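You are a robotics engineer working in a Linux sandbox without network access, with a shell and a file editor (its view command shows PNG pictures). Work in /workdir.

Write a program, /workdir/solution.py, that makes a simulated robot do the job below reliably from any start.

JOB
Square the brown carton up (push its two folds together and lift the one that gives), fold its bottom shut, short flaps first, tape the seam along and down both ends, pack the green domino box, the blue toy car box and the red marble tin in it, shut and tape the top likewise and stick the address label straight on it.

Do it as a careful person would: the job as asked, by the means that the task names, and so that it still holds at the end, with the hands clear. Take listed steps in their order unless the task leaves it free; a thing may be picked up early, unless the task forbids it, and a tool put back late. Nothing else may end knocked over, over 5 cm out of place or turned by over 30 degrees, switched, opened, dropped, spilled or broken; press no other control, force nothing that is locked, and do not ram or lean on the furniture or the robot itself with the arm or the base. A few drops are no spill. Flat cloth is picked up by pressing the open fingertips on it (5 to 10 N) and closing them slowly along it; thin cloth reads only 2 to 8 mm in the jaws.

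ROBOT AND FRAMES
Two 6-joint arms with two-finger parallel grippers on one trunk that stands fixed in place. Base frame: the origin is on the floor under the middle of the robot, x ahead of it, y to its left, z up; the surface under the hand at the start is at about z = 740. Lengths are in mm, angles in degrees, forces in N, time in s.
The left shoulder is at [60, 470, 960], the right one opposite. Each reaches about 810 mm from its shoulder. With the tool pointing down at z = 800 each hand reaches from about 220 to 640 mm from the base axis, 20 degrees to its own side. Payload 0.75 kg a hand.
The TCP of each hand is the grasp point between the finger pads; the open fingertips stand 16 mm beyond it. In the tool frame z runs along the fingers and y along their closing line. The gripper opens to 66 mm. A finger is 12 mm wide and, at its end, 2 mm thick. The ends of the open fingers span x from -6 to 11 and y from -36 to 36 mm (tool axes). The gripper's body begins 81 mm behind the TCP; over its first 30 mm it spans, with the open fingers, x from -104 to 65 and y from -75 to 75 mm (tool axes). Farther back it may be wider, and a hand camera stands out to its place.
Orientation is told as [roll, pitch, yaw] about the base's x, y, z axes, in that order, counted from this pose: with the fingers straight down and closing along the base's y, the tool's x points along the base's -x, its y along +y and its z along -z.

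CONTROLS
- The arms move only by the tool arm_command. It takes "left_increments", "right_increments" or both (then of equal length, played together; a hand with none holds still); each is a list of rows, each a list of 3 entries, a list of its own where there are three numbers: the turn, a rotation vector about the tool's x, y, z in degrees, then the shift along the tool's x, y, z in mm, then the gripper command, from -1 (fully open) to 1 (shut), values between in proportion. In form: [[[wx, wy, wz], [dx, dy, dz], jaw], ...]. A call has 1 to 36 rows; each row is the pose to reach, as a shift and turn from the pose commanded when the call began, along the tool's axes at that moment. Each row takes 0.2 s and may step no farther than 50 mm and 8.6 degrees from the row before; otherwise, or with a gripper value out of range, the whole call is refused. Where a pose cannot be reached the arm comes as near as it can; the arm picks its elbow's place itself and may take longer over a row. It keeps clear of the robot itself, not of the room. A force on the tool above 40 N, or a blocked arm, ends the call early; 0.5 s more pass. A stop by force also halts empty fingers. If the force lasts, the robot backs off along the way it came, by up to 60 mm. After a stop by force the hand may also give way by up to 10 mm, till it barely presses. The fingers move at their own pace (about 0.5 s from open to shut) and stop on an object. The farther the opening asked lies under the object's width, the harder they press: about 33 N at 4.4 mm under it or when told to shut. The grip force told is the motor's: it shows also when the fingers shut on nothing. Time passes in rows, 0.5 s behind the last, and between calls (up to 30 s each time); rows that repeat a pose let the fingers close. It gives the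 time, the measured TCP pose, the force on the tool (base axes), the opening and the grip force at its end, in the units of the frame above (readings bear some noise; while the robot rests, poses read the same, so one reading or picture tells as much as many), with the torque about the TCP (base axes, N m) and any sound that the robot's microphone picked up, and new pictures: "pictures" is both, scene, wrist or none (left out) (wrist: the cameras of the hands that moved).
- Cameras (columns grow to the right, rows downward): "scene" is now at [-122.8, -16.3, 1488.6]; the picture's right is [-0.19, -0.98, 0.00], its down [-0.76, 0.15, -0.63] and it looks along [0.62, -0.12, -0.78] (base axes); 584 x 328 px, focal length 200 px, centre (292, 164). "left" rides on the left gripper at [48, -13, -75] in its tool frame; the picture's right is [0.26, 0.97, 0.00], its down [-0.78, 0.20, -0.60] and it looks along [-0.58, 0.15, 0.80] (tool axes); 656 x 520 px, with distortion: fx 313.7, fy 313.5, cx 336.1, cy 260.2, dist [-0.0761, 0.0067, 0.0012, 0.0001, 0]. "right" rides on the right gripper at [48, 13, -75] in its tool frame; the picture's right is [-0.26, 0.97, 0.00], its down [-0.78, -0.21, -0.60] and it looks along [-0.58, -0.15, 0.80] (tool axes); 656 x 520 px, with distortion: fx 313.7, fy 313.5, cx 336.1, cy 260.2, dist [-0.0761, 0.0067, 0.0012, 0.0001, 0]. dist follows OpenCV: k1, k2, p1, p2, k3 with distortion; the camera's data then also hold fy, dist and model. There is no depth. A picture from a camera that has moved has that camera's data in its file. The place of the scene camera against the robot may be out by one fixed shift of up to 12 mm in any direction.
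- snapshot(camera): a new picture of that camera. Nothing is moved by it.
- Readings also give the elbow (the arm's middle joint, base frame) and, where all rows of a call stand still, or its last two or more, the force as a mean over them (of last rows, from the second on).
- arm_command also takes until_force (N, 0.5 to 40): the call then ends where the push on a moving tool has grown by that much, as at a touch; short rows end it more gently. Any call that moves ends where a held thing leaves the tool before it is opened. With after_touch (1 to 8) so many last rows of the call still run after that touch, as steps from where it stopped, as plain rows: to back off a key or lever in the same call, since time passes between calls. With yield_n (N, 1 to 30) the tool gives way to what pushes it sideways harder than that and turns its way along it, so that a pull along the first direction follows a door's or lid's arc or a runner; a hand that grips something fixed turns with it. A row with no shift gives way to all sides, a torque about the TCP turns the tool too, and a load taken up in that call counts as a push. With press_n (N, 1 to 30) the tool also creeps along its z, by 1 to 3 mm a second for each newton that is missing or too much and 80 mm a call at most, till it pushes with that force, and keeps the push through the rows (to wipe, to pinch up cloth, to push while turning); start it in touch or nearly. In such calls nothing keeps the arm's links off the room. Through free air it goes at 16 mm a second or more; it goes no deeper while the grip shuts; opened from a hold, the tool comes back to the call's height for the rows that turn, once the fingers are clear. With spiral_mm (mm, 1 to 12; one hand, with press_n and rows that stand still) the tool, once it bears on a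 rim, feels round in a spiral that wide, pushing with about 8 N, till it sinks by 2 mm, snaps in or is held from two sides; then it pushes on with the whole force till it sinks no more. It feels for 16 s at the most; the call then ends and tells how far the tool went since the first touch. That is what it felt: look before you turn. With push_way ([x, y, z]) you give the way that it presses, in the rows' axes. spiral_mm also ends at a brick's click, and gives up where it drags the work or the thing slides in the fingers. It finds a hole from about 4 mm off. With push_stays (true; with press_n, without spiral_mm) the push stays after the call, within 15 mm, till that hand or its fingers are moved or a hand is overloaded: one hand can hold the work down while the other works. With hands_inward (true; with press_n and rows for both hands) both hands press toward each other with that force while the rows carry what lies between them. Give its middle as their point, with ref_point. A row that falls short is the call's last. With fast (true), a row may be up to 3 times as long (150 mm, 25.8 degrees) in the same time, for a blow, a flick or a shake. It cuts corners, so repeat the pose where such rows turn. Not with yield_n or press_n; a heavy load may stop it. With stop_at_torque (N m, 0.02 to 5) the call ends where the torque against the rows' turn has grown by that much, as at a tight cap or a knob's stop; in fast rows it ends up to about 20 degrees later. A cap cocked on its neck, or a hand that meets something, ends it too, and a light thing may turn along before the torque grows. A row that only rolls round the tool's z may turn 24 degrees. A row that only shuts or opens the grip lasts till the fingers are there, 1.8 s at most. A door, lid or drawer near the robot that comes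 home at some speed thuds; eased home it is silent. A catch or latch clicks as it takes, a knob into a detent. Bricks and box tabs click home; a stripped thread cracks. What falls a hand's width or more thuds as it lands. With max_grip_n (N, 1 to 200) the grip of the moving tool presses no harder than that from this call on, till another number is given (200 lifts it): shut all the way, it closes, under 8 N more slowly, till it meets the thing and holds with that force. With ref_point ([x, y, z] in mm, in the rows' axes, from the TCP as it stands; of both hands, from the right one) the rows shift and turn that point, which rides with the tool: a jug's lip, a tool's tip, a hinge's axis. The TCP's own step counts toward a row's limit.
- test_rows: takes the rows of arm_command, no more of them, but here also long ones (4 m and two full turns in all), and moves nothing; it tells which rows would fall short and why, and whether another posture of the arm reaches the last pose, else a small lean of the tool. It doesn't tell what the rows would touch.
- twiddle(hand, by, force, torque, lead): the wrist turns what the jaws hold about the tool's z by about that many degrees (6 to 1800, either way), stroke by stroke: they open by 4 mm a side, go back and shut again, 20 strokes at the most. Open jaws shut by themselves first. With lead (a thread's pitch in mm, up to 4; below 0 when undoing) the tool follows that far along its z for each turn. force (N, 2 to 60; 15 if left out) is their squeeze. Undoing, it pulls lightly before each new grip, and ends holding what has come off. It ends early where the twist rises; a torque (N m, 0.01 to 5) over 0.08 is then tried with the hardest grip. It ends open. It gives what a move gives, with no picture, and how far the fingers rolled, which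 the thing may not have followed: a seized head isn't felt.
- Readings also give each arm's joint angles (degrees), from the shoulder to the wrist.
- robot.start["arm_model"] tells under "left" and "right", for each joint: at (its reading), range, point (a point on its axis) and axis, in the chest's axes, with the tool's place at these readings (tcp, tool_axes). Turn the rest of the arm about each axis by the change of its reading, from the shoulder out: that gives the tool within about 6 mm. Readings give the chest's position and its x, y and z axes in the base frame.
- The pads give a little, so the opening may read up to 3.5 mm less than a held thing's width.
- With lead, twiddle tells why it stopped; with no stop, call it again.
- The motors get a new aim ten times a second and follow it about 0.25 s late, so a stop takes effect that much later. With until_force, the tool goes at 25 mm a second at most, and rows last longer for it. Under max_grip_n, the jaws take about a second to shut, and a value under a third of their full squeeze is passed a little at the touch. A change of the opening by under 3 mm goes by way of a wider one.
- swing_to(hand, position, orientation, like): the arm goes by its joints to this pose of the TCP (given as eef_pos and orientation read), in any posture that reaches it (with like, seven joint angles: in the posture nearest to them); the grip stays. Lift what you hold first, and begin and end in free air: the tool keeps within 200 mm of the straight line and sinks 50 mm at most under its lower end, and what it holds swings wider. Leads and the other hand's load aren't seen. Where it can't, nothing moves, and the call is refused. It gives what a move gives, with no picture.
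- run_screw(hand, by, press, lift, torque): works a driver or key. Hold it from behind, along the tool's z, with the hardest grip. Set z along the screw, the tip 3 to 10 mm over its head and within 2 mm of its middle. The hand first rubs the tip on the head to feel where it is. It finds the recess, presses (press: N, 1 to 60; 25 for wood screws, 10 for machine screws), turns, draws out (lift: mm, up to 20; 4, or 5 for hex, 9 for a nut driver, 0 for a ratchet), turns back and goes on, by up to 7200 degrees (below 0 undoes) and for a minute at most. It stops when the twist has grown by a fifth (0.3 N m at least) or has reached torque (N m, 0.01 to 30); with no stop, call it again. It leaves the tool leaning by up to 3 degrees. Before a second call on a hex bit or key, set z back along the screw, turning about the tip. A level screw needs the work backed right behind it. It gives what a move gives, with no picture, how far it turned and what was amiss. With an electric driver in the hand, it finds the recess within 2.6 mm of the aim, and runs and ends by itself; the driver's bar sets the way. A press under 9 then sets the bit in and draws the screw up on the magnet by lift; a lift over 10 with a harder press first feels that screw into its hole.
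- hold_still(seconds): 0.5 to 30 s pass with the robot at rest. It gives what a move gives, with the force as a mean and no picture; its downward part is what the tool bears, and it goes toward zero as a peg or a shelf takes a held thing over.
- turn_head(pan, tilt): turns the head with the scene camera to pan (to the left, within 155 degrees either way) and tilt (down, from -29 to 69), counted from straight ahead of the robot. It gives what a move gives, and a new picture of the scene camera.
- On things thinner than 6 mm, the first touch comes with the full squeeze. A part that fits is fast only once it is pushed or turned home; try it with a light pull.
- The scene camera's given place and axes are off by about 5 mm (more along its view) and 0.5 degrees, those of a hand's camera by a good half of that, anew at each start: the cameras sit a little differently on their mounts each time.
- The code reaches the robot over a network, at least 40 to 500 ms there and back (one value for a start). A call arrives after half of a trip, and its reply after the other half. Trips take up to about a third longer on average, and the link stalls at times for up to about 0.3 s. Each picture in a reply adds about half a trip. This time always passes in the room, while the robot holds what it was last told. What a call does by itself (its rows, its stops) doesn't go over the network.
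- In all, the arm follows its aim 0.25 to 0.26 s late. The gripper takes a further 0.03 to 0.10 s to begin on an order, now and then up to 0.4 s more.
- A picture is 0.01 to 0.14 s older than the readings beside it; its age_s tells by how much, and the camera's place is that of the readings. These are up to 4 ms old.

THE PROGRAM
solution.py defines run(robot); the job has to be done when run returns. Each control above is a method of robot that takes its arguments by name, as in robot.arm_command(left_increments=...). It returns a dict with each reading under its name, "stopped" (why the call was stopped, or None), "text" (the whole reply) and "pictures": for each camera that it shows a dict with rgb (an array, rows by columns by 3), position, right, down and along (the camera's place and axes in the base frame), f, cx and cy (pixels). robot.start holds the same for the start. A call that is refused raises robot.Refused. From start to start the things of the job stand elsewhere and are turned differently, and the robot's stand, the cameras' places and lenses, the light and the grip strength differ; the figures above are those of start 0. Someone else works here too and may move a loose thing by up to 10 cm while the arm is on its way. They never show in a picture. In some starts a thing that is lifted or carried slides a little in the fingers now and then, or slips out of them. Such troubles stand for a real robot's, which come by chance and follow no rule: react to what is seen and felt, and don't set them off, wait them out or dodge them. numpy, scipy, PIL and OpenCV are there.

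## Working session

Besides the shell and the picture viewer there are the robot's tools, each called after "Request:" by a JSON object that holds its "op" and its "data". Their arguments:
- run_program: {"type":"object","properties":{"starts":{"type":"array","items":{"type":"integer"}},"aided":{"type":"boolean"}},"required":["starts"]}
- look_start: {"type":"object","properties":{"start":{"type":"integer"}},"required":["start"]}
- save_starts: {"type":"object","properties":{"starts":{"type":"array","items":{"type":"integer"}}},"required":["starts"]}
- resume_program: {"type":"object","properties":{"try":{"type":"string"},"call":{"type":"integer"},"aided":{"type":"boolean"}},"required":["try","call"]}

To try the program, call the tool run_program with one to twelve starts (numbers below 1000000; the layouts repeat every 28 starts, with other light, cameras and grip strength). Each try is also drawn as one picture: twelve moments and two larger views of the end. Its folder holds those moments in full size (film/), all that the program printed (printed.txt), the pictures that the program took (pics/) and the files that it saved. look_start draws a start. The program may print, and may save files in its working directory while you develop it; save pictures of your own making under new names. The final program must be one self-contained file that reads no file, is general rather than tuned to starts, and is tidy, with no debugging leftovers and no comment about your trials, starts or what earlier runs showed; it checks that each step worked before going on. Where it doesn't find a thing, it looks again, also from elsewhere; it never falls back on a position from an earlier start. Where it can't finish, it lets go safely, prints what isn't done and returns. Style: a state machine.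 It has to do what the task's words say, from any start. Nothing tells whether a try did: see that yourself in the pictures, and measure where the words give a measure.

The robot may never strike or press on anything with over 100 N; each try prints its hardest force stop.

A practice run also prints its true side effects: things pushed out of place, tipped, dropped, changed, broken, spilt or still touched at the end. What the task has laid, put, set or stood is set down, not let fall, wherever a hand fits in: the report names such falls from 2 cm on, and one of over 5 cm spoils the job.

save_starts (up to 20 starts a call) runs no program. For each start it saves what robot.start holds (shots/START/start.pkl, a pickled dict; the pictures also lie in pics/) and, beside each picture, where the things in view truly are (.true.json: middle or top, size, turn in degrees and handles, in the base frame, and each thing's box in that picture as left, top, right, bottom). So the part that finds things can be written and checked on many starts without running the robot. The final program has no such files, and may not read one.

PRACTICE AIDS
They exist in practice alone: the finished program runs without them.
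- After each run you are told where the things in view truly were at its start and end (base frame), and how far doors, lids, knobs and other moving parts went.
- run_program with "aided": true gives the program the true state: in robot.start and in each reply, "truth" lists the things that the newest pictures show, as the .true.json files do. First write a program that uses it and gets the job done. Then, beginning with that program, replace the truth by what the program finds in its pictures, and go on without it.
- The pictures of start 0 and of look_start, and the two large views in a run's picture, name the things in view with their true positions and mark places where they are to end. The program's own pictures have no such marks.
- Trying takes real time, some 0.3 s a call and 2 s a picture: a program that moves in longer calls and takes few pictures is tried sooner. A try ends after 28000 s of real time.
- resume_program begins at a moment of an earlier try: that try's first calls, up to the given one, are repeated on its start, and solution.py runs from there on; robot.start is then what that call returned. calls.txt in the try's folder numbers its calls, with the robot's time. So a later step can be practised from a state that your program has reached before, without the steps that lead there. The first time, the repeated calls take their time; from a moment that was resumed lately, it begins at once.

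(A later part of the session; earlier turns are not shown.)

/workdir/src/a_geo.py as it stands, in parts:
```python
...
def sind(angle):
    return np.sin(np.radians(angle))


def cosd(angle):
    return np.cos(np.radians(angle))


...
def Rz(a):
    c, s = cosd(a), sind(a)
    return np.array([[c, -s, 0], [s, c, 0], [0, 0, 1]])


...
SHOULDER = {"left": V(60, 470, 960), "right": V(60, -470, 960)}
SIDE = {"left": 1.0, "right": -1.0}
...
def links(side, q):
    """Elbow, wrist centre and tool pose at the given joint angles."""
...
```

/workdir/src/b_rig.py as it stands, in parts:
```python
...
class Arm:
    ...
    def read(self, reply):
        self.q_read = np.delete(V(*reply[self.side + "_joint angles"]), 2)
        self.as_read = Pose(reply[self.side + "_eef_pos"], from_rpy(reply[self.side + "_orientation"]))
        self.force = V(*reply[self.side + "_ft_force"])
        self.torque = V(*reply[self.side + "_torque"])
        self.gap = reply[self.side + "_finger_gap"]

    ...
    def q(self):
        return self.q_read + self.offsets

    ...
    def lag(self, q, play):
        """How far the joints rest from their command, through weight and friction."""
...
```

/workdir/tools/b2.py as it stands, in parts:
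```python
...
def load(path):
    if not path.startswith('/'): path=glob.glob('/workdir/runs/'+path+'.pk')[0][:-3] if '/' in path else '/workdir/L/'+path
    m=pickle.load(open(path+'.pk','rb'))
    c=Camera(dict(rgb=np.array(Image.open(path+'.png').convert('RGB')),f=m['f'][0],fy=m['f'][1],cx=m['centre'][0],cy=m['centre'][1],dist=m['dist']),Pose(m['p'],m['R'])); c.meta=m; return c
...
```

```bash
cd /workdir && cat src/b_rig.py src/c_cam.py && cat dev/devlib.py && cat dev/e18.py
```

```text
# ---------------------------------------------------------------- moving the arms

OPEN, SHUT = -1.0, 1.0


def jaw_for(gap):
    return float(np.clip(1 - gap / 33.0, OPEN, SHUT))


class Arm:
    """One arm. All poses and joint angles are true ones, that is readings plus offsets."""

    SOFTNESS = V(0.33, 0.21, 0.2, 0.72, 0.3, 2.0)    # degrees that each joint gives per N m

    def __init__(self, side):
        self.side = side
        self.offsets = np.zeros(6)      # true joint angles less the motors' readings
        self.mount = None               # the hand camera in the tool frame
        self.q_read = None
        self.aim = None                 # pose last commanded, as the motors count
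        self.q_goal = None              # joint angles last asked for
        self.play = np.zeros(6)         # the way each joint last moved, -1 to 1
        self.trim = np.zeros(6)         # lag that the friction model leaves over
        self.push = np.zeros(3)         # force that the tool is to exert
        self.jaw = OPEN
        self.force = np.zeros(3)
        self.gap = 66.0

    def read(self, reply):
        self.q_read = np.delete(V(*reply[self.side + "_joint angles"]), 2)
        self.as_read = Pose(reply[self.side + "_eef_pos"], from_rpy(reply[self.side + "_orientation"]))
        self.force = V(*reply[self.side + "_ft_force"])
        self.torque = V(*reply[self.side + "_torque"])
        self.gap = reply[self.side + "_finger_gap"]

    @property
    def q(self):
        return self.q_read + self.offsets

    @property
    def pose(self):
        return forward(self.side, self.q)

    @property
    def goal(self):
        return forward(self.side, self.q_goal)

    def lag(self, q, play):
        """How far the joints rest from their command, through weight and friction."""
        elbow, wrist, tool = links(self.side, q)
        out = Rz(-SIDE[self.side] * q[0])[:, 0]
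        e, w, t = ((p - SHOULDER[self.side]) @ out / 1000 for p in (elbow, wrist, tool.p))
        load = 9.81 * (0.92 * e + 0.87 * w + 0.3 * t)
        sag = V(0, 0.21 * load, 0.3, 0, 0, 0)
        friction = V(0.2, 0.7 + 0.055 * load, 0.45, 0.25, 0.45, 0.3)
        return sag - friction * play + self.trim

    def command_for(self, q, play, push=None):
        give = 0 if push is None or not push.any() else self.SOFTNESS * (levers(self.side, q) @ push)
        return forward(self.side, q - self.offsets - self.lag(q, play) + give)

    def solve(self, pose, near=None):
        q = nearest_posture(self.side, pose, self.q_goal if near is None else near)
        if q is None or slack(q) < 0:
            raise Trouble("the %s hand cannot reach %s" % (self.side, np.round(pose.p)))
        return q


class Rig:
    """Both arms, and the calls that move them."""

    ROW_MM, ROW_DEG, ROWS = 49.0, 8.4, 36

    def __init__(self, robot):
        self.robot = robot
        self.left, self.right = self.arms = Arm("left"), Arm("right")
        self.calls = 0
        self.take(robot.start)
        for arm in self.arms:
            arm.aim, arm.q_goal = arm.as_read, arm.q

    def take(self, reply):
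        self.reply = reply
        for arm in self.arms:
            if arm.side + "_eef_pos" in reply:
                arm.read(reply)
        return reply

    def call(self, name, **arguments):
        self.calls += 1
        return self.take(getattr(self.robot, name)(**arguments))

    def swing(self, arm, q):
        """Go by the joints through free air. This also makes the commanded pose known exactly."""
        arm.play = np.clip((q - arm.q) / 0.5, -1, 1)
        arm.trim = np.zeros(6)
        aim = arm.command_for(q, arm.play)
        self.call("swing_to", hand=arm.side, position=aim.p.tolist(), orientation=to_rpy(aim.R).tolist(),
                  like=np.insert(q - arm.offsets, 2, 0).tolist())
        arm.aim, arm.q_goal = aim, np.array(q)

    def run(self, joints, jaws=None, push=None, **options):
        """Play lists of joint angles, one list for each moving arm, in step. True if not stopped."""
        count = max(len(qs) for qs in joints.values())
        state = {arm: (arm.aim, arm.q_goal, arm.play, arm.jaw) for arm in joints}
        rows = {arm: [] for arm in joints}
        for i in range(count):
            new, parts = {}, 1
            for arm, qs in joints.items():
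                aim, q, play, jaw = state[arm]
                q_new = qs[min(i, len(qs) - 1)]
                play = np.clip(play + (q_new - q) / 0.15, -1, 1)
                if jaws and arm in jaws:
                    jaw = jaws[arm][min(i, len(jaws[arm]) - 1)]
                force = arm.push + ((push or {}).get(arm, arm.push) - arm.push) * (i + 1) / count
                new[arm] = (arm.command_for(q_new, play, force), q_new, play, jaw)
                mm, deg = aim.gap(new[arm][0])
                parts = max(parts, int(np.ceil(max(mm / self.ROW_MM, deg / self.ROW_DEG))))
            for arm in joints:
                old = state[arm]
                for t in np.arange(1, parts + 1) / parts:
                    rows[arm].append((old[0].blend(new[arm][0], t), old[1] + t * (new[arm][1] - old[1])) + new[arm][2:])
            state = new
        for arm in push or ():
            arm.push = V(*push[arm])
        count = len(next(iter(rows.values())))
        size = int(np.ceil(count / np.ceil(count / self.ROWS)))
        for first in range(0, count, size):
            if not self.send({arm: r[first:first + size] for arm, r in rows.items()}, options):
                return False
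        return True

    def send(self, rows, options):
        arguments = dict(options, pictures="none")
        for arm, arm_rows in rows.items():
            steps = [(arm.aim.inv() @ row[0], row[3]) for row in arm_rows]
            arguments[arm.side + "_increments"] = [[turn_of(s.R).tolist(), s.p.tolist(), float(jaw)] for s, jaw in steps]
        reply = self.call("arm_command", **arguments)
        for arm, arm_rows in rows.items():
            if not reply["stopped"]:
                arm.aim, arm.q_goal, arm.play, arm.jaw = arm_rows[-1]
                continue
            # After a stop the command lies on the rows' line, as far along as the tool got.
            line = [(arm.aim, arm.q_goal, arm.play, arm.jaw)] + arm_rows
            points = [(a[0].blend(b[0], t), b) for a, b in zip(line, line[1:]) for t in np.linspace(0, 1, 11)]
            arm.aim, row = min(points, key=lambda c: np.dot(c[0].gap(arm.as_read), (1, 1)))
            arm.q_goal, arm.play, arm.jaw = arm.q, row[2], row[3]
        return not reply["stopped"]

    def move(self, paths, step=25.0, spin=6.0, hold=0, **options):
        """Move tools along straight lines through poses; paths maps each arm to its poses."""
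        paths = {arm: p if isinstance(p, list) else [p] for arm, p in paths.items()}
        now = {arm: arm.goal for arm in paths}
        joints = {arm: [] for arm in paths}
        for i in range(max(len(p) for p in paths.values())):
            ahead = {arm: p[min(i, len(p) - 1)] for arm, p in paths.items()}
            parts = max(1, *(int(np.ceil(max(np.divide(now[arm].gap(ahead[arm]), (step, spin))) - 1e-6)) for arm in paths))
            for arm in paths:
                for t in np.arange(1, parts + 1) / parts:
                    joints[arm].append(arm.solve(now[arm].blend(ahead[arm], t), joints[arm][-1] if joints[arm] else None))
            now = ahead
        return self.run({arm: qs + qs[-1:] * hold for arm, qs in joints.items()}, **options)

    def glide(self, targets, step=42.0, spin=7.5):
        """Move by the joints, evenly, through lists of joint angles."""
        targets = {arm: q if isinstance(q, list) else [q] for arm, q in targets.items()}
        joints = {}
        for arm, stops in targets.items():
            joints[arm], q = [], arm.q_goal
            for stop in stops:
                probe = [forward(arm.side, q + t * (stop - q)) for t in np.linspace(0, 1, 9)]
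                parts = max(max(np.divide(a.gap(b), (step, spin))) for a, b in zip(probe, probe[1:])) * 8
                parts = int(np.ceil(max(parts, np.abs(stop - q).max() / 10, 1)))
                joints[arm] += [q + t * (stop - q) for t in np.arange(1, parts + 1) / parts]
                q = stop
        return self.run(joints)

    def settle(self, *arms, within=1.0, tries=3):
        """Correct what is left between the goal and the reading. For free air only."""
        for _ in range(tries):
            off = [a for a in arms if a.pose.gap(a.goal)[0] > within or a.pose.gap(a.goal)[1] > 0.6 * within]
            if not off:
                return
            for arm in off:
                error = arm.q - arm.q_goal
                error[np.abs(error) < V(0.06, 0.06, 0.08, 0.15, 0.15, 0.25)] = 0
                reverse = (error * arm.play > 0) & (np.abs(error) > 0.15)
                arm.play = np.where(reverse, -np.sign(error), arm.play)
                arm.trim = np.clip(arm.trim + np.where(reverse, 0.4, 0.9) * error, -3, 3)
            self.run({arm: [arm.q_goal] for arm in off})

    def grip(self, jaws, rows=3, **options):
        self.run({arm: [arm.q_goal] * rows for arm in jaws}, {arm: [jaw] for arm, jaw in jaws.items()}, **options)

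    def picture(self, source):
        """A new picture of the scene camera or of an arm's camera, with its true place."""
        name = source if source == "scene" else source.side
        data = self.call("snapshot", camera=name)["pictures"][name]
        if source == "scene":
            return Camera(data, self.head @ Camera.told(data))
        return Camera(data, source.pose @ source.mount)

# ---------------------------------------------------------------- cameras


class Camera:
    """A picture together with the pose (x right, y down, z along) and lens that it was taken with."""

    def __init__(self, data, pose=None):
        self.rgb = np.asarray(data["rgb"])
        self.pose = pose or self.told(data)
        self.f = V(data["f"], data.get("fy", data["f"]))
        self.centre = V(data["cx"], data["cy"])
        self.dist = np.array(data.get("dist", np.zeros(5)), float)

    @staticmethod
    def told(data):
        return Pose(data["position"], axes(data["along"], x=data["right"]))

    def project(self, points):
        local = self.pose.local(points)
        depth = np.maximum(local[..., 2], 1.0)
        x, y = np.clip(local[..., 0] / depth, -2, 2), np.clip(local[..., 1] / depth, -2, 2)
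        k1, k2, p1, p2, k3 = self.dist
        r2 = x * x + y * y
        k = 1 + r2 * (k1 + r2 * (k2 + r2 * k3))
        return self.centre + self.f * np.stack([x * k + 2 * p1 * x * y + p2 * (r2 + 2 * x * x),
                                                y * k + p1 * (r2 + 2 * y * y) + 2 * p2 * x * y], -1)

    def normalised(self, pixels):
        K = np.array([[self.f[0], 0, self.centre[0]], [0, self.f[1], self.centre[1]], [0, 0, 1]])
        pixels = np.asarray(pixels, float).reshape(-1, 1, 2)
        return cv2.undistortPointsIter(pixels, K, self.dist, None, None, (3, 20, 1e-9))[:, 0]

    def rays(self, pixels):
        flat = self.normalised(pixels)
        return np.column_stack([flat, np.ones(len(flat))]) @ self.pose.R.T

    def on_level(self, pixels, z):
        rays = self.rays(pixels)
        return self.pose.p + rays * (z - self.pose.p[2]) / np.minimum(rays[:, 2:], -1e-3)

# ---- dev helpers
import pickle, base64, zlib
np.set_printoptions(precision=1, suppress=True, linewidth=200)
KNOWN = ('clock', 'left_', 'right_', 'chest', 'head pan', 'left joints', 'right joints', 'truth', 'stops so far')
_take = Rig.take
def take(self, reply):
    extra = [l for l in reply.get('text', '').split('\n') if l and l != 'taken' and not l.startswith(KNOWN)]
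    if extra: print('  #%d' % self.calls, ' | '.join(extra)[:260])
    return _take(self, reply)
Rig.take = take
def show(tag, *arms):
    for a in arms:
        print('%s #%d t%.0f %s' % (tag, G.calls, G.reply.get('clock', 0), a.side[0]), a.pose.p, 'e', a.pose.p - a.goal.p, turn_of(a.pose.R @ a.goal.R.T), 'q', a.q.round(), 'F', a.force, 'gap', a.gap)
PICS = []
def snap(src, tag):
    c = G.picture(src); name = '%s_%s' % (tag, (src if src == 'scene' else src.side)[0])
    cv2.imwrite(name + '.png', c.rgb[..., ::-1])
    meta = dict(p=c.pose.p, R=c.pose.R, f=c.f, centre=c.centre, dist=c.dist, truth=G.reply.get('truth'), arms={a.side: (a.q, a.gap) for a in G.arms})
    pickle.dump(meta, open(name + '.pk', 'wb'))
    return c
def truth(src='scene'):
    r = G.call('snapshot', camera=src); return {t['name'].replace('brown carton', 'c').strip(): t for t in r['truth']}
def angles(T): return ' '.join('%s=%.0f' % (''.join(w[0] for w in n.split()[1:] if w != 'flap'), t['now']) for n, t in sorted(T.items()) if 'now' in t and abs(t['now']) >= .5)
CAL = {7: {'left': ([0.55, 0.13, -0.08, -1.68, 0.49, -0.14], [0.17, 0.01, -0.05, -2.0, 2.72, -0.35]), 'right': ([1.86, 0.07, 0.18, -4.76, -0.85, -2.96], [-0.09, -0.1, -0.02, 3.57, 1.36, -3.7])},
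       0: {'left': ([0.59, -0.47, 0.48, 0.31, -3.11, -2.29], [-0.23, -0.14, 0.08, 1.51, -2.88, -5.06]), 'right': ([-0.62, -0.43, -0.04, -0.18, 1.15, 2.43], [-0.04, -0.16, 0.02, -2.14, -1.15, 1.74])}}
def devrig(robot, s):
    global G
    G = Rig(robot); G.head = Pose((0, 0, 0))
    for a in G.arms:
        off, cam = CAL[s][a.side]; m = a.as_read.inv() @ Camera.told(robot.start['pictures'][a.side])
        a.offsets = V(*off); a.mount = Pose(m.p + cam[3:], turn(cam[:3]) @ m.R); a.q_goal = a.q
    return G
def look_pose(arm, eye, target, spin):
    """tool pose that puts the camera at eye looking at target; spin turns about the view"""
    z = unit(np.subtract(target, eye))
    return Pose(eye, axes(z, x=V(0.01, 1, 0.013)) @ Rz(spin)) @ arm.mount.inv()
def best_look(arm, eye, target, zmin=790):
    best = None
    for spin in range(0, 360, 10):
        P = look_pose(arm, eye, target, spin)
        low = min(P.at(p)[2] for p in [(0, 40, 16), (0, -40, 16)] + [(x, y, -81) for x in (-104, 65) for y in (-75, 75)])
        for q in postures(arm.side, P)[:1]:
            if slack(q) > 4 and low > zmin and q[4] > 12:
                c = norm((q - V(20, 20, 90, 0, 70, 0)) * V(0, .3, .3, 1, .5, .5))
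                if best is None or c < best[0]: best = (c, q)
    return None if best is None else best[1]
def save_state(obj, tag):
    r = G.robot; G.robot = None; rep = G.reply; G.reply = None
    pickle.dump(obj, open('state_%s.pk' % tag, 'wb')); G.robot = r; G.reply = rep
    print('STATE', tag, 'at call', G.calls)
def done(): print(' ' * 2500)
import copy, traceback
HIST = {}
def plain(o):
    if isinstance(o, Pose): return ('Pose', o.p.copy(), o.R.copy())
    if isinstance(o, dict): return {k: plain(v) for k, v in o.items()}
    if isinstance(o, list): return [plain(v) for v in o]
    return copy.deepcopy(o)
def unplain(o):
    if isinstance(o, tuple) and len(o) == 3 and isinstance(o[0], str) and o[0] == 'Pose': return Pose(o[1], o[2])
    if isinstance(o, dict): return {k: unplain(v) for k, v in o.items()}
    if isinstance(o, list): return [unplain(v) for v in o]
    return o
MEM = {}; SEEN = {}
def remember():
    HIST[G.calls] = plain(dict(arms=[a.__dict__ for a in G.arms], head=getattr(G, 'head', None), mem=MEM, calls=G.calls, truth=list(SEEN.values())))
_call = Rig.call
def call(self, name, **k):
    global G
    G = self; remember(); r = _call(self, name, **k)
    if 'clock' in r: self.clock = r['clock']
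    SEEN.update({t['name']: t for t in r.get('truth', [])})
    return r
Rig.call = call
def show(tag, *arms):
    for a in arms:
        print('%s #%d t%.0f %s' % (tag, G.calls, getattr(G, 'clock', 0), a.side[0]), a.pose.p, 'e', a.pose.p - a.goal.p, turn_of(a.pose.R @ a.goal.R.T), 'q', a.q.round().astype(int), 'F', a.force.round().astype(int), 'gap', a.gap)
def resumed(robot):
    global G
    S = unplain(pickle.loads(zlib.decompress(base64.b64decode(RESUME))))
    G = Rig.__new__(Rig); G.robot = robot; G.left, G.right = G.arms = Arm('left'), Arm('right'); G.calls = S['calls']; G.head = S['head']; G.reply = robot.start
    for a, d in zip(G.arms, S['arms']): a.__dict__.update(d)
    MEM.update(S['mem']); SEEN.update({t['name']: t for t in S.get('truth') or []})
    return G
def dev_run(robot):
    try: main(robot)
    except Exception: print(traceback.format_exc()[-900:])
    remember(); pickle.dump(HIST, open('hist.pk', 'wb')); done()
def tip(p, R): return Pose(np.array(p) - 16 * R[:, 2], R)

def tr(reply=None): return {t['name'].replace('brown carton', 'c').strip(): t for t in (reply or G.reply).get('truth', [])}
def cpose():
    T = tr(); return Pose(V(*T['c']['centre'][:2], 740), Rz(T['c']['yaw']))
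def rep(tag):
    T = tr(); print(tag, '#%d' % G.calls, T['c']['centre'] if 'c' in T else '', [T['c'].get(k) for k in ('yaw', 'tilt')] if 'c' in T else '', angles(T))
def goto(arm, P, up=0):
    qs = [q for q in postures(arm.side, P + V(0, 0, up)) if slack(q) > 2]
    return min(qs, key=lambda q: norm(q - arm.q_goal))
def kpose(T=None):
    """standing carton: origin under its middle, x along its length to the right"""
    T = T or tr(); c = T['c']; yaw = wrap(c['yaw'] + 90, 180) - 90
    K = Pose(V(*c['centre'][:2], 740), Rz(yaw)); other = [t for n, t in T.items() if n in ('c back wall', 'c left wall', 'c right wall')]
    s = np.sign(K.local(other[0]['centre'])[1]) if other else MEM.get('ks', 1); MEM['ks'] = s
    return K.shifted(0, 86.75 * s, 0)
def repk(tag):
    T = tr(); K = kpose(T) if 'c' in T else None
    print(tag, '#%d' % G.calls, *([K.p[:2], T['c']['centre'][2], round(K.yaw), T['c'].get('tilt')] if K else []), angles({n: t for n, t in T.items() if n not in ('c back wall', 'c left wall')}))
def gun_at(p, d, pitch):
    x = -(d * cosd(pitch) + UP * sind(pitch)); y = UP * cosd(pitch) - d * sind(pitch)
    Rg = np.column_stack([x, y, np.cross(x, y)]); return Pose(V(*p) - Rg @ V(143, -49, 0), Rg)
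def repg(tag, arm):
    t = tr().get('red tape gun'); Gp = arm.pose @ MEM['gun']
    print(tag, '#%d' % G.calls, 'roller', Gp.at(143, -49, 0), 'F', arm.force.round(), 'gap', arm.gap, *(['err', Gp.local(t['centre']), Gp.local(t['handles'][0])] if t else []))
def kpose(T=None):
    T = T or tr(); c = T['c']; yaw = wrap(c['yaw'] + 60, 180) - 60
    K = Pose(V(*c['centre'][:2], 740), Rz(yaw)); other = [t for n, t in T.items() if n in ('c back wall', 'c left wall', 'c right wall')]
    s = np.sign(K.local(other[0]['centre'])[1]) if other else MEM.get('ks', 1); MEM['ks'] = s
    return K.shifted(0, 86.75 * s, 0)
def dry(): return G.robot.__class__.__name__ == 'Fake'
def main(robot):
    global G
    G = g = Rig(robot); L, R = g.arms; rng = np.random.default_rng(1); D = []
    Arm.lag = lambda self, q, play: np.zeros(6)
    def sample(a):
        while True:
            q = rng.uniform((0, -15, 40, -110, 25, -150), (55, 55, 140, 110, 100, 150)); P = forward(a.side, q)
            if 230 < P.p[0] < 620 and SIDE[a.side] * P.p[1] > 130 and 940 < P.p[2] < 1150 and links(a.side, q)[1][2] > 960 and P.R[2, 2] < 0.1 and norm((q - a.q_goal)[[3, 5]]) < 120: return q
    def rec(kind, last):
        for a in g.arms: D.append(dict(side=a.side, kind=kind, cmd=a.q_goal.copy(), q=a.q_read.copy(), step=last[a], F=a.force, T=a.torque, t=g.clock))
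    for a in g.arms: g.swing(a, V(25, 0, 90, 0, 70, 0))
    for k in range(20):
        Q = {a: sample(a) for a in g.arms}; last = {a: Q[a] - a.q_goal for a in g.arms}
        g.glide(Q); rec('fast', last)
        if k % 5 == 0: g.call('hold_still', seconds=3); rec('hold', last)
        d = {a: rng.choice((-1, 1), 6) * V(2, 4.5, 3, 3, 3, 3) for a in g.arms}
        for n, sg in ((5, 1), (3 if k % 2 else 8, -1)):
            g.run({a: [a.q_goal + sg * d[a] * t / n for t in range(1, n + 1)] for a in g.arms}); rec('slow%d' % n, {a: sg * d[a] for a in g.arms})
    pickle.dump(D, open('lag.pk', 'wb'))
```

```bash
cd /workdir && cat > tools/lag1.py <<'EOF'
import pickle, numpy as np, sys
exec(open('src/a_geo.py').read())
np.set_printoptions(precision=2, suppress=True, linewidth=200)
for s in (7,0,3):
    D = pickle.load(open('runs/036_start%d/lag.pk'%s,'rb'))
    for side in ('left','right'):
        d=[x for x in D if x['side']==side]
        print('start',s,side)
        for kind in ('fast','slow5','slow3','slow8'):
            e=np.array([x['q']-x['cmd'] for x in d if x['kind']==kind]); sg=np.array([np.sign(x['step']) for x in d if x['kind']==kind])
            up=[e[sg[:,j]>0,j] for j in range(6)]; dn=[e[sg[:,j]<0,j] for j in range(6)]
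            print(' ',kind.ljust(6),'up',np.array([u.mean() for u in up]),np.array([u.std() for u in up]),'dn',np.array([u.mean() for u in dn]),np.array([u.std() for u in dn]))
        h=[(d[i]['q']-d[i-1]['q'])*np.sign(d[i]['step']) for i in range(len(d)) if d[i]['kind']=='hold']
        print('  hold creep', np.mean(h,0))
EOF
python3 tools/lag1.py
```

```text
start 7 left
  fast   up [-0.17  0.28 -0.18 -0.19 -0.21 -0.43] [0.06 0.15 0.15 0.58 0.14 0.28] dn [0.18 2.   0.5  0.4  0.37 0.26] [0.13 0.32 0.18 0.28 0.3  0.14]
  slow5  up [-0.16  0.15 -0.19 -0.18 -0.24 -0.18] [0.09 0.19 0.13 0.38 0.15 0.14] dn [0.18 2.31 0.64 0.27 0.41 0.25] [0.08 0.38 0.16 0.37 0.11 0.23]
  slow3  up [-0.16  0.18 -0.17 -0.72 -0.08 -0.29] [0.09 0.12 0.2  0.   0.15 0.18] dn [0.16 2.21 0.66 0.35 0.37 0.03] [0.08 0.32 0.2  0.35 0.15 0.42]
  slow8  up [-0.14  0.14 -0.03  0.07 -0.4  -0.29] [0.08 0.14 0.16 0.34 0.15 0.19] dn [0.25 2.17 0.53 0.27 0.39 0.26] [0.07 0.23 0.12 0.3  0.18 0.03]
  hold creep [0.05 0.1  0.15 0.13 0.03 0.  ]
start 7 right
  fast   up [-0.13  0.25 -0.2  -0.58 -0.32 -0.21] [0.13 0.12 0.13 0.23 0.11 0.25] dn [0.16 1.91 0.74 0.33 0.38 0.27] [0.1  0.4  0.12 0.25 0.12 0.2 ]
  slow5  up [-0.23  0.17 -0.03  0.2  -0.22 -0.38] [0.06 0.18 0.2  0.11 0.19 0.22] dn [0.2  2.   0.58 0.2  0.35 0.14] [0.04 0.46 0.21 0.28 0.19 0.16]
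  slow3  up [-0.14  0.15 -0.05 -0.35 -0.32 -0.22] [0.05 0.13 0.09 0.13 0.09 0.18] dn [0.18 1.9  0.75 0.4  0.17 0.12] [0.05 0.3  0.1  0.21 0.11 0.07]
  slow8  up [-0.15  0.32 -0.22 -0.25 -0.15 -0.11] [0.07 0.17 0.15 0.4  0.18 0.18] dn [0.23 2.16 0.53  nan 0.43 0.02] [0.03 0.57 0.05  nan 0.23 0.19]
  hold creep [0.1  0.15 0.18 0.03 0.12 0.03]
start 0 left
  fast   up [-0.18  0.25 -0.33 -0.37 -0.23 -0.23] [0.14 0.24 0.37 0.48 0.26 0.37] dn [0.3  2.02 0.69 0.49 0.48 0.11] [0.19 0.5  0.42 0.44 0.37 0.31]
  slow5  up [-0.09  0.05 -0.07 -0.17 -0.16 -0.28] [0.08 0.17 0.3  0.39 0.22 0.3 ] dn [0.16 2.2  0.77 0.17 0.32 0.23] [0.1  0.41 0.22 0.28 0.15 0.19]
  slow3  up [-0.16  0.14 -0.01 -0.32 -0.43 -0.16] [0.19 0.25 0.36 0.   0.21 0.21] dn [0.21 2.13 0.84 0.17 0.27 0.16] [0.09 0.22 0.41 0.28 0.18 0.27]
  slow8  up [-0.18  0.15 -0.13 -0.13 -0.28 -0.21] [0.13 0.25 0.25 0.31 0.17 0.13] dn [0.18 2.12 0.77 0.35 0.21 0.16] [0.03 0.19 0.15 0.33 0.13 0.33]
  hold creep [0.1  0.1  0.2  0.15 0.08 0.03]
start 0 right
  fast   up [-0.15  0.22 -0.2  -0.53 -0.21 -0.27] [0.29 0.17 0.31 0.18 0.3  0.23] dn [0.15 2.11 0.9  0.21 0.33 0.39] [0.1  0.4  0.16 0.41 0.21 0.39]
  slow5  up [-0.28  0.08 -0.07 -0.05 -0.22 -0.33] [0.14 0.18 0.35 0.06 0.16 0.24] dn [0.2  2.2  0.73 0.22 0.3  0.09] [0.19 0.45 0.21 0.35 0.23 0.26]
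  slow3  up [-0.18  0.01 -0.07 -0.46 -0.28 -0.17] [0.11 0.16 0.24 0.12 0.2  0.28] dn [0.18 2.15 0.73 0.3  0.21 0.27] [0.13 0.38 0.12 0.31 0.24 0.24]
  slow8  up [-0.19  0.06  0.05 -0.22 -0.42 -0.17] [0.09 0.13 0.46 0.31 0.18 0.28] dn [0.19 2.26 0.83  nan 0.26 0.02] [0.11 0.38 0.21  nan 0.41 0.13]
  hold creep [0.07 0.12 0.12 0.   0.12 0.02]
start 3 left
  fast   up [-0.13  0.19 -0.39 -0.49 -0.21 -0.25] [0.2  0.17 0.2  0.47 0.17 0.4 ] dn [0.27 1.93 0.89 0.34 0.28 0.28] [0.13 0.37 0.34 0.51 0.15 0.27]
  slow5  up [-0.16  0.09 -0.29 -0.23 -0.14 -0.04] [0.12 0.25 0.2  0.35 0.25 0.29] dn [0.24 2.3  0.74 0.27 0.23 0.07] [0.15 0.44 0.23 0.42 0.18 0.33]
  slow3  up [-0.1   0.36 -0.42 -0.52 -0.16 -0.01] [0.11 0.05 0.12 0.   0.23 0.09] dn [0.21 2.13 0.79 0.26 0.38 0.11] [0.17 0.3  0.14 0.35 0.16 0.34]
  slow8  up [-0.18  0.09 -0.01  0.11 -0.08 -0.29] [0.11 0.2  0.16 0.09 0.34 0.18] dn [0.32 2.07 0.71 0.21 0.09 0.31] [0.04 0.38 0.23 0.29 0.12 0.02]
  hold creep [0.1  0.18 0.28 0.15 0.07 0.1 ]
start 3 right
  fast   up [-0.11  0.07 -0.09 -0.41 -0.22 -0.28] [0.27 0.14 0.26 0.3  0.32 0.32] dn [0.14 1.98 0.81 0.3  0.43 0.08] [0.17 0.44 0.4  0.29 0.23 0.3 ]
  slow5  up [-0.12  0.18 -0.01 -0.25 -0.16 -0.25] [0.19 0.14 0.38 0.16 0.2  0.13] dn [ 0.1   2.04  0.62  0.15  0.32 -0.04] [0.17 0.47 0.18 0.31 0.27 0.21]
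  slow3  up [-0.3   0.26 -0.28 -0.31 -0.18 -0.27] [0.16 0.06 0.11 0.25 0.15 0.15] dn [0.28 2.22 0.53 0.35 0.49 0.09] [0.08 0.33 0.2  0.16 0.18 0.25]
  slow8  up [-0.19  0.14 -0.18 -0.18 -0.22 -0.15] [0.13 0.27 0.23 0.35 0.11 0.28] dn [0.11 2.26 0.53  nan 0.36 0.04] [0.06 0.58 0.13  nan 0.16 0.16]
  hold creep [0.08 0.12 0.15 0.05 0.05 0.  ]/workdir/tools/lag1.py:12: RuntimeWarning: Mean of empty slice.
  print(' ',kind.ljust(6),'up',np.array([u.mean() for u in up]),np.array([u.std() for u in up]),'dn',np.array([u.mean() for u in dn]),np.array([u.std() for u in dn]))
numpy/_core/_methods.py:144: RuntimeWarning: invalid value encountered in scalar divide
  ret = ret.dtype.type(ret / rcount)
numpy/_core/_methods.py:222: RuntimeWarning: Degrees of freedom <= 0 for slice
  ret = _var(a, axis=axis, dtype=dtype, out=out, ddof=ddof,
numpy/_core/_methods.py:180: RuntimeWarning: invalid value encountered in divide
  arrmean = um.true_divide(arrmean, div, out=arrmean,
numpy/_core/_methods.py:214: RuntimeWarning: invalid value encountered in scalar divide
  ret = ret.dtype.type(ret / rcount)
```

```bash
cd /workdir && cat > tools/lag2.py <<'EOF'
import pickle, numpy as np, sys
exec(open('src/a_geo.py').read())
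np.set_printoptions(precision=2, suppress=True, linewidth=200)
def load(side,q):
    elbow, wrist, tool = links(side, q); out = Rz(-SIDE[side] * q[0])[:, 0]
    e, w, t = ((p - SHOULDER[side]) @ out / 1000 for p in (elbow, wrist, tool.p))
    return 9.81 * (0.92 * e + 0.87 * w + 0.3 * t), 9.81*(0.87*(w-e)+0.3*(t-e))
for s in (0,):
    D = pickle.load(open('runs/036_start%d/lag.pk'%s,'rb'))
    for side in ('right',):
        for x in [x for x in D if x['side']==side][:45]:
            print(x['kind'].ljust(6), x['cmd'].round().astype(int), np.sign(x['step']).astype(int), x['q']-x['cmd'], x['F'], '%.1f %.1f'%load(side,x['cmd']))
EOF
python3 tools/lag2.py
```

```text
fast   [ 15 -15 105  48  88 -65] [-1 -1  1  1  1 -1] [ 0.23  1.9  -0.37 -0.68 -0.07  0.34] [5.6 2.5 2. ] 3.1 3.5
hold   [ 15 -15 105  48  88 -65] [-1 -1  1  1  1 -1] [ 0.23  1.8  -0.27 -0.68 -0.07  0.34] [4.3 2.5 1. ] 3.1 3.5
slow5  [ 17 -10 108  45  85 -68] [ 1  1  1 -1 -1 -1] [-0.37 -0.2  -0.07  0.12  0.73 -0.06] [ 1.  -1.1  3.8] 3.6 3.4
slow8  [ 15 -15 105  48  88 -65] [-1 -1 -1  1  1  1] [ 0.33  1.9   0.63 -0.58 -0.07 -0.36] [ 0.2  0.7 -3. ] 3.1 3.5
fast   [  16   -8  114   33   70 -140] [ 1  1  1 -1 -1 -1] [-0.06 -0.14 -0.09  0.05  0.31  0.29] [-0.1 -0.1  2.3] 3.7 3.4
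slow5  [  14  -13  111   30   67 -143] [-1 -1 -1 -1 -1 -1] [ 0.44  1.96  0.71 -0.15  0.11  0.19] [ 0.7 -0.3 -3.7] 3.4 3.6
slow3  [  16   -8  114   33   70 -140] [1 1 1 1 1 1] [-0.16 -0.24 -0.09 -0.65 -0.19  0.09] [0.7 0.7 1.5] 3.7 3.4
fast   [ 12  40  68  91  64 -59] [-1  1 -1  1 -1  1] [ 0.18  0.3   1.02 -0.69  0.26 -0.51] [-9.1 -1.7  0.7] 8.4 3.5
slow5  [ 10  44  71  88  61 -62] [-1  1  1 -1 -1 -1] [ 0.38  0.2   0.42  0.11 -0.04 -0.31] [1.3 0.1 2.1] 8.5 3.4
slow8  [ 12  40  68  91  64 -59] [ 1 -1 -1  1  1  1] [-0.22  2.9   0.82 -0.69 -0.34  0.19] [-0.3  1.  -3.2] 8.4 3.5
fast   [  11   18   79   25   44 -120] [-1 -1  1 -1 -1 -1] [ 0.14  3.   -0.68 -0.36  0.63  0.76] [10.5  1.5  1.5] 6.9 3.8
slow5  [  13   23   82   22   47 -123] [ 1  1  1 -1  1 -1] [-0.26  0.2   0.42  0.24 -0.47 -0.24] [-0.1 -0.6  2.1] 7.2 3.6
slow3  [  11   18   79   25   44 -120] [-1 -1 -1  1 -1  1] [ 0.24  2.8   0.72 -0.46  0.33 -0.04] [ 1.8  0.6 -2.7] 6.9 3.8
fast   [  11   24  118   95   91 -109] [1 1 1 1 1 1] [-0.21  0.39 -0.58 -0.81 -0.61  0.14] [0.9 0.  2.4] 5.8 2.1
slow5  [  13   20  115   92   88 -106] [ 1 -1 -1 -1 -1  1] [-0.41  2.49  0.82 -0.11  0.09 -0.26] [-0.8 -0.5 -4.4] 5.7 2.5
slow8  [  11   24  118   95   91 -109] [-1  1  1  1  1 -1] [ 0.29  0.19 -0.38 -0.41 -0.61  0.14] [0.8 1.2 1.8] 5.8 2.1
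fast   [  28  -10  133   99   61 -134] [ 1 -1  1  1 -1 -1] [-0.45  1.89 -0.35 -0.58  0.54  0.47] [ 5.9  2.6 -1.8] 3.3 3.1
hold   [  28  -10  133   99   61 -134] [ 1 -1  1  1 -1 -1] [-0.25  1.69 -0.15 -0.58  0.34  0.47] [ 4.7  2.4 -1.1] 3.3 3.1
slow5  [  30  -14  130   96   64 -137] [ 1 -1 -1 -1  1 -1] [-0.35  1.59  0.85 -0.28 -0.06  0.27] [ 0.7  0.3 -4. ] 3.0 3.3
slow3  [  28  -10  133   99   61 -134] [-1  1  1  1 -1  1] [ 0.15 -0.11 -0.15 -0.58 -0.06 -0.03] [0.9 0.3 2.8] 3.3 3.1
fast   [ 18  27  65  13  83 -64] [-1  1 -1 -1  1  1] [ 0.25  0.22  0.99 -0.03 -0.35 -0.  ] [-8.9 -2.3 -1.3] 7.4 3.5
slow5  [ 16  23  62  10  80 -61] [-1 -1 -1 -1 -1  1] [ 0.15  3.12  0.29  0.17  0.35 -0.2 ] [ 3.3  1.3 -1.8] 7.1 3.6
slow8  [ 18  27  65  13  83 -64] [ 1  1  1  1  1 -1] [-0.05  0.12  0.29 -0.53 -0.55 -0.  ] [ 0.9 -0.3  2.8] 7.4 3.5
fast   [ 41  17  96 -40  99 -34] [ 1 -1  1 -1  1  1] [-0.29  2.49 -0.34  0.36 -0.4  -0.28] [ 6.3  4.7 -2.2] 5.9 2.9
slow5  [ 43  13  99 -43  96 -37] [ 1 -1  1 -1 -1 -1] [-0.19  2.49 -0.64  0.56  0.3   0.02] [5.5 5.  0. ] 5.5 3.0
slow3  [ 41  17  96 -40  99 -34] [-1  1 -1  1  1  1] [ 0.11  0.19  0.56 -0.24 -0.4  -0.58] [-4.9 -4.9 -0.3] 5.9 2.9
fast   [ 30  11 115 -81  53 -21] [-1 -1  1 -1 -1  1] [ 0.17  2.15 -0.02  0.51  0.12 -0.22] [ 5.   3.8 -2.8] 5.4 3.0
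slow5  [ 32  16 118 -84  50 -18] [ 1  1  1 -1 -1  1] [-0.13  0.05 -0.12  0.31  0.22 -0.22] [1.1 1.2 3.4] 5.6 2.7
slow8  [ 30  11 115 -81  53 -21] [-1 -1 -1  1  1 -1] [ 0.17  2.05  1.18 -0.19 -0.38  0.18] [ 0.2  0.  -5. ] 5.4 3.0
fast   [ 37  -4 116  18  66 -24] [ 1 -1  1  1  1 -1] [-0.09  2.22  0.03 -0.37  0.18  0.18] [ 1.1  0.6 -4.2] 4.0 3.3
slow5  [ 35   0 113  15  69 -27] [-1  1 -1 -1  1 -1] [-0.09 -0.08  0.63  0.33 -0.02 -0.12] [-5.4 -2.7 -2.1] 4.4 3.2
slow3  [ 37  -4 116  18  66 -24] [ 1 -1  1  1 -1  1] [ 0.01  1.82 -0.17 -0.37  0.28  0.08] [ 5.8  4.  -0.4] 4.0 3.3
fast   [ 4 11 80  3 51 70] [-1  1 -1 -1 -1  1] [-0.03  0.32  0.62  0.33  0.44 -0.4 ] [-7.1 -0.5 -2.4] 6.2 3.8
hold   [ 4 11 80  3 51 70] [-1  1 -1 -1 -1  1] [-0.13  0.42  0.42  0.33  0.14 -0.3 ] [-5.3  0.2 -1.5] 6.2 3.8
slow5  [ 2  6 77  0 54 73] [-1 -1 -1 -1  1  1] [-0.13  2.32  1.12  0.73 -0.36 -0.7 ] [-0.4  1.2 -3.8] 5.7 3.8
slow8  [ 4 11 80  3 51 70] [ 1  1  1  1 -1 -1] [-0.33 -0.18  0.72  0.23 -0.36 -0.2 ] [-0.1 -0.2  2.6] 6.2 3.8
fast   [  1  -8  92  20  88 136] [-1 -1  1  1  1  1] [-0.01  1.82  0.1  -0.3  -0.24 -0.39] [6.3 0.9 1.7] 3.9 3.5
slow5  [  3 -13  95  17  91 139] [ 1 -1  1 -1  1  1] [-0.31  1.62  0.1   0.2  -0.34 -0.49] [7.  0.2 1.9] 3.3 3.5
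slow3  [  1  -8  92  20  88 136] [-1  1 -1  1 -1 -1] [ 0.39  0.02  0.9  -0.4  -0.04  0.41] [-5.2 -0.2 -3.5] 3.9 3.5
fast   [11 21 72 27 69 56] [ 1  1 -1  1 -1 -1] [-0.39  0.41  0.93 -0.33  0.26  0.23] [-7.9 -2.  -1.5] 7.0 3.6
slow5  [13 25 69 24 66 53] [ 1  1 -1 -1 -1 -1] [-0.29  0.41  0.43  0.27  0.56  0.03] [-8.7 -2.3 -1.3] 7.4 3.6
slow8  [11 21 72 27 69 56] [-1 -1  1  1  1  1] [ 0.01  2.51  0.43 -0.13 -0.54 -0.57] [9.4 2.8 1.1] 7.0 3.6
fast   [ 27  17  95 -31  29  21] [ 1 -1  1 -1 -1 -1] [-0.07  2.63  0.27 -0.56 -0.07  0.72] [ 6.8  3.  -1.6] 6.6 3.6
slow5  [ 25  12  92 -34  26  24] [-1 -1 -1 -1 -1  1] [ 0.23  2.63  0.67  0.24  0.63 -0.08] [ 0.4  0.4 -4.1] 6.3 3.8
slow3  [ 27  17  95 -31  29  21] [ 1  1  1  1  1 -1] [-0.27  0.03  0.37 -0.46 -0.57  0.52] [ 0.4 -0.2  2.3] 6.6 3.6
```

```bash
cd /workdir && cat > tools/lag3.py <<'EOF'
import pickle, numpy as np, sys
exec(open('src/a_geo.py').read())
np.set_printoptions(precision=2, suppress=True, linewidth=200)
def load(side,q):
    elbow, wrist, tool = links(side, q); out = Rz(-SIDE[side] * q[0])[:, 0]
    e, w, t = ((p - SHOULDER[side]) @ out / 1000 for p in (elbow, wrist, tool.p))
    return 9.81 * (0.92 * e + 0.87 * w + 0.3 * t), 9.81*(0.87*(w-e)+0.3*(t-e))
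for s in (7,0,3):
    D = pickle.load(open('runs/036_start%d/lag.pk'%s,'rb'))
    for side in ('left','right'):
        d=[x for x in D if x['side']==side and x['kind']!='hold']
        for j in range(6):
            dd=[x for x in d if abs(x['step'][j])>1.9]
            y=np.array([x['q'][j]-x['cmd'][j] for x in dd]); sg=np.sign([x['step'][j] for x in dd]); q=np.array([x['q'][j] for x in dd])
            ld=np.array([load(side,x['cmd'])[0 if j==1 else 1] for x in dd])
            A=np.column_stack([np.ones(len(y)),sg]+([ld,ld*sg] if j in(1,2) else []))
            c=np.linalg.lstsq(A,y,rcond=None)[0]; r0=(y-A@c).std()
            best=None
            for k in np.arange(1,200,0.25):
                B=np.column_stack([A,sind(k*q),cosd(k*q)]); c2=np.linalg.lstsq(B,y,rcond=None)[0]; r=(y-B@c2).std()
                if best is None or r<best[0]: best=(r,k,np.hypot(*c2[-2:]))
            print(s,side[0],j+1,c,'res %.2f'%r0,'harm res %.2f k %.2f amp %.2f'%best)
EOF
python3 tools/lag3.py
```

```text
7 l 1 [ 0.01 -0.17] res 0.10 harm res 0.08 k 175.50 amp 0.07
7 l 2 [ 0.29 -0.65  0.17 -0.08] res 0.11 harm res 0.10 k 172.00 amp 0.06
7 l 3 [-0.51 -0.53  0.21  0.05] res 0.16 harm res 0.15 k 169.75 amp 0.13
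7 l 4 [ 0.09 -0.25] res 0.40 harm res 0.21 k 1.00 amp 0.48
7 l 5 [ 0.07 -0.31] res 0.18 harm res 0.17 k 107.00 amp 0.12
7 l 6 [-0.05 -0.26] res 0.25 harm res 0.22 k 130.50 amp 0.20
7 r 1 [ 0.01 -0.18] res 0.09 harm res 0.08 k 17.50 amp 0.05
7 r 2 [ 0.24 -0.41  0.17 -0.1 ] res 0.13 harm res 0.12 k 130.25 amp 0.07
7 r 3 [ 0.11 -0.55  0.04  0.05] res 0.17 harm res 0.16 k 26.25 amp 0.11
7 r 4 [-0.05 -0.31] res 0.31 harm res 0.20 k 1.00 amp 0.38
7 r 5 [ 0.04 -0.3 ] res 0.17 harm res 0.16 k 135.25 amp 0.10
7 r 6 [-0.04 -0.2 ] res 0.22 harm res 0.18 k 165.75 amp 0.18
0 l 1 [ 0.03 -0.19] res 0.15 harm res 0.14 k 180.50 amp 0.05
0 l 2 [ 0.34 -0.67  0.15 -0.07] res 0.23 harm res 0.21 k 155.25 amp 0.17
0 l 3 [-0.26 -0.82  0.17  0.11] res 0.33 harm res 0.30 k 195.25 amp 0.21
0 l 4 [ 0.04 -0.27] res 0.40 harm res 0.22 k 1.00 amp 0.46
0 l 5 [ 0.04 -0.29] res 0.25 harm res 0.22 k 130.25 amp 0.16
0 l 6 [-0.03 -0.2 ] res 0.28 harm res 0.24 k 135.25 amp 0.21
0 r 1 [-0.02 -0.19] res 0.18 harm res 0.17 k 36.75 amp 0.09
0 r 2 [ 0.36 -0.65  0.16 -0.08] res 0.16 harm res 0.15 k 67.25 amp 0.10
0 r 3 [-0.43 -1.27  0.24  0.25] res 0.26 harm res 0.23 k 49.50 amp 0.18
0 r 4 [-0.07 -0.3 ] res 0.32 harm res 0.25 k 1.00 amp 0.32
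0 r 5 [ 0.01 -0.28] res 0.25 harm res 0.22 k 99.50 amp 0.20
0 r 6 [-0.02 -0.23] res 0.30 harm res 0.26 k 121.00 amp 0.20
3 l 1 [ 0.05 -0.2 ] res 0.15 harm res 0.13 k 173.75 amp 0.08
3 l 2 [ 0.19 -0.53  0.19 -0.1 ] res 0.16 harm res 0.16 k 122.00 amp 0.09
3 l 3 [-0.22 -0.24  0.14 -0.09] res 0.25 harm res 0.23 k 124.50 amp 0.18
3 l 4 [ 0.01 -0.27] res 0.42 harm res 0.25 k 1.00 amp 0.51
3 l 5 [ 0.04 -0.21] res 0.21 harm res 0.19 k 158.50 amp 0.17
3 l 6 [-0.   -0.17] res 0.31 harm res 0.27 k 27.50 amp 0.23
3 r 1 [-0.01 -0.15] res 0.20 harm res 0.18 k 30.00 amp 0.14
3 r 2 [ 0.41 -0.31  0.15 -0.14] res 0.18 harm res 0.17 k 174.00 amp 0.09
3 r 3 [ 0.12 -0.79  0.05  0.12] res 0.28 harm res 0.25 k 147.25 amp 0.18
3 r 4 [-0.04 -0.25] res 0.31 harm res 0.21 k 1.00 amp 0.37
3 r 5 [ 0.1  -0.29] res 0.23 harm res 0.22 k 140.25 amp 0.11
3 r 6 [-0.11 -0.14] res 0.25 harm res 0.22 k 114.50 amp 0.17
```

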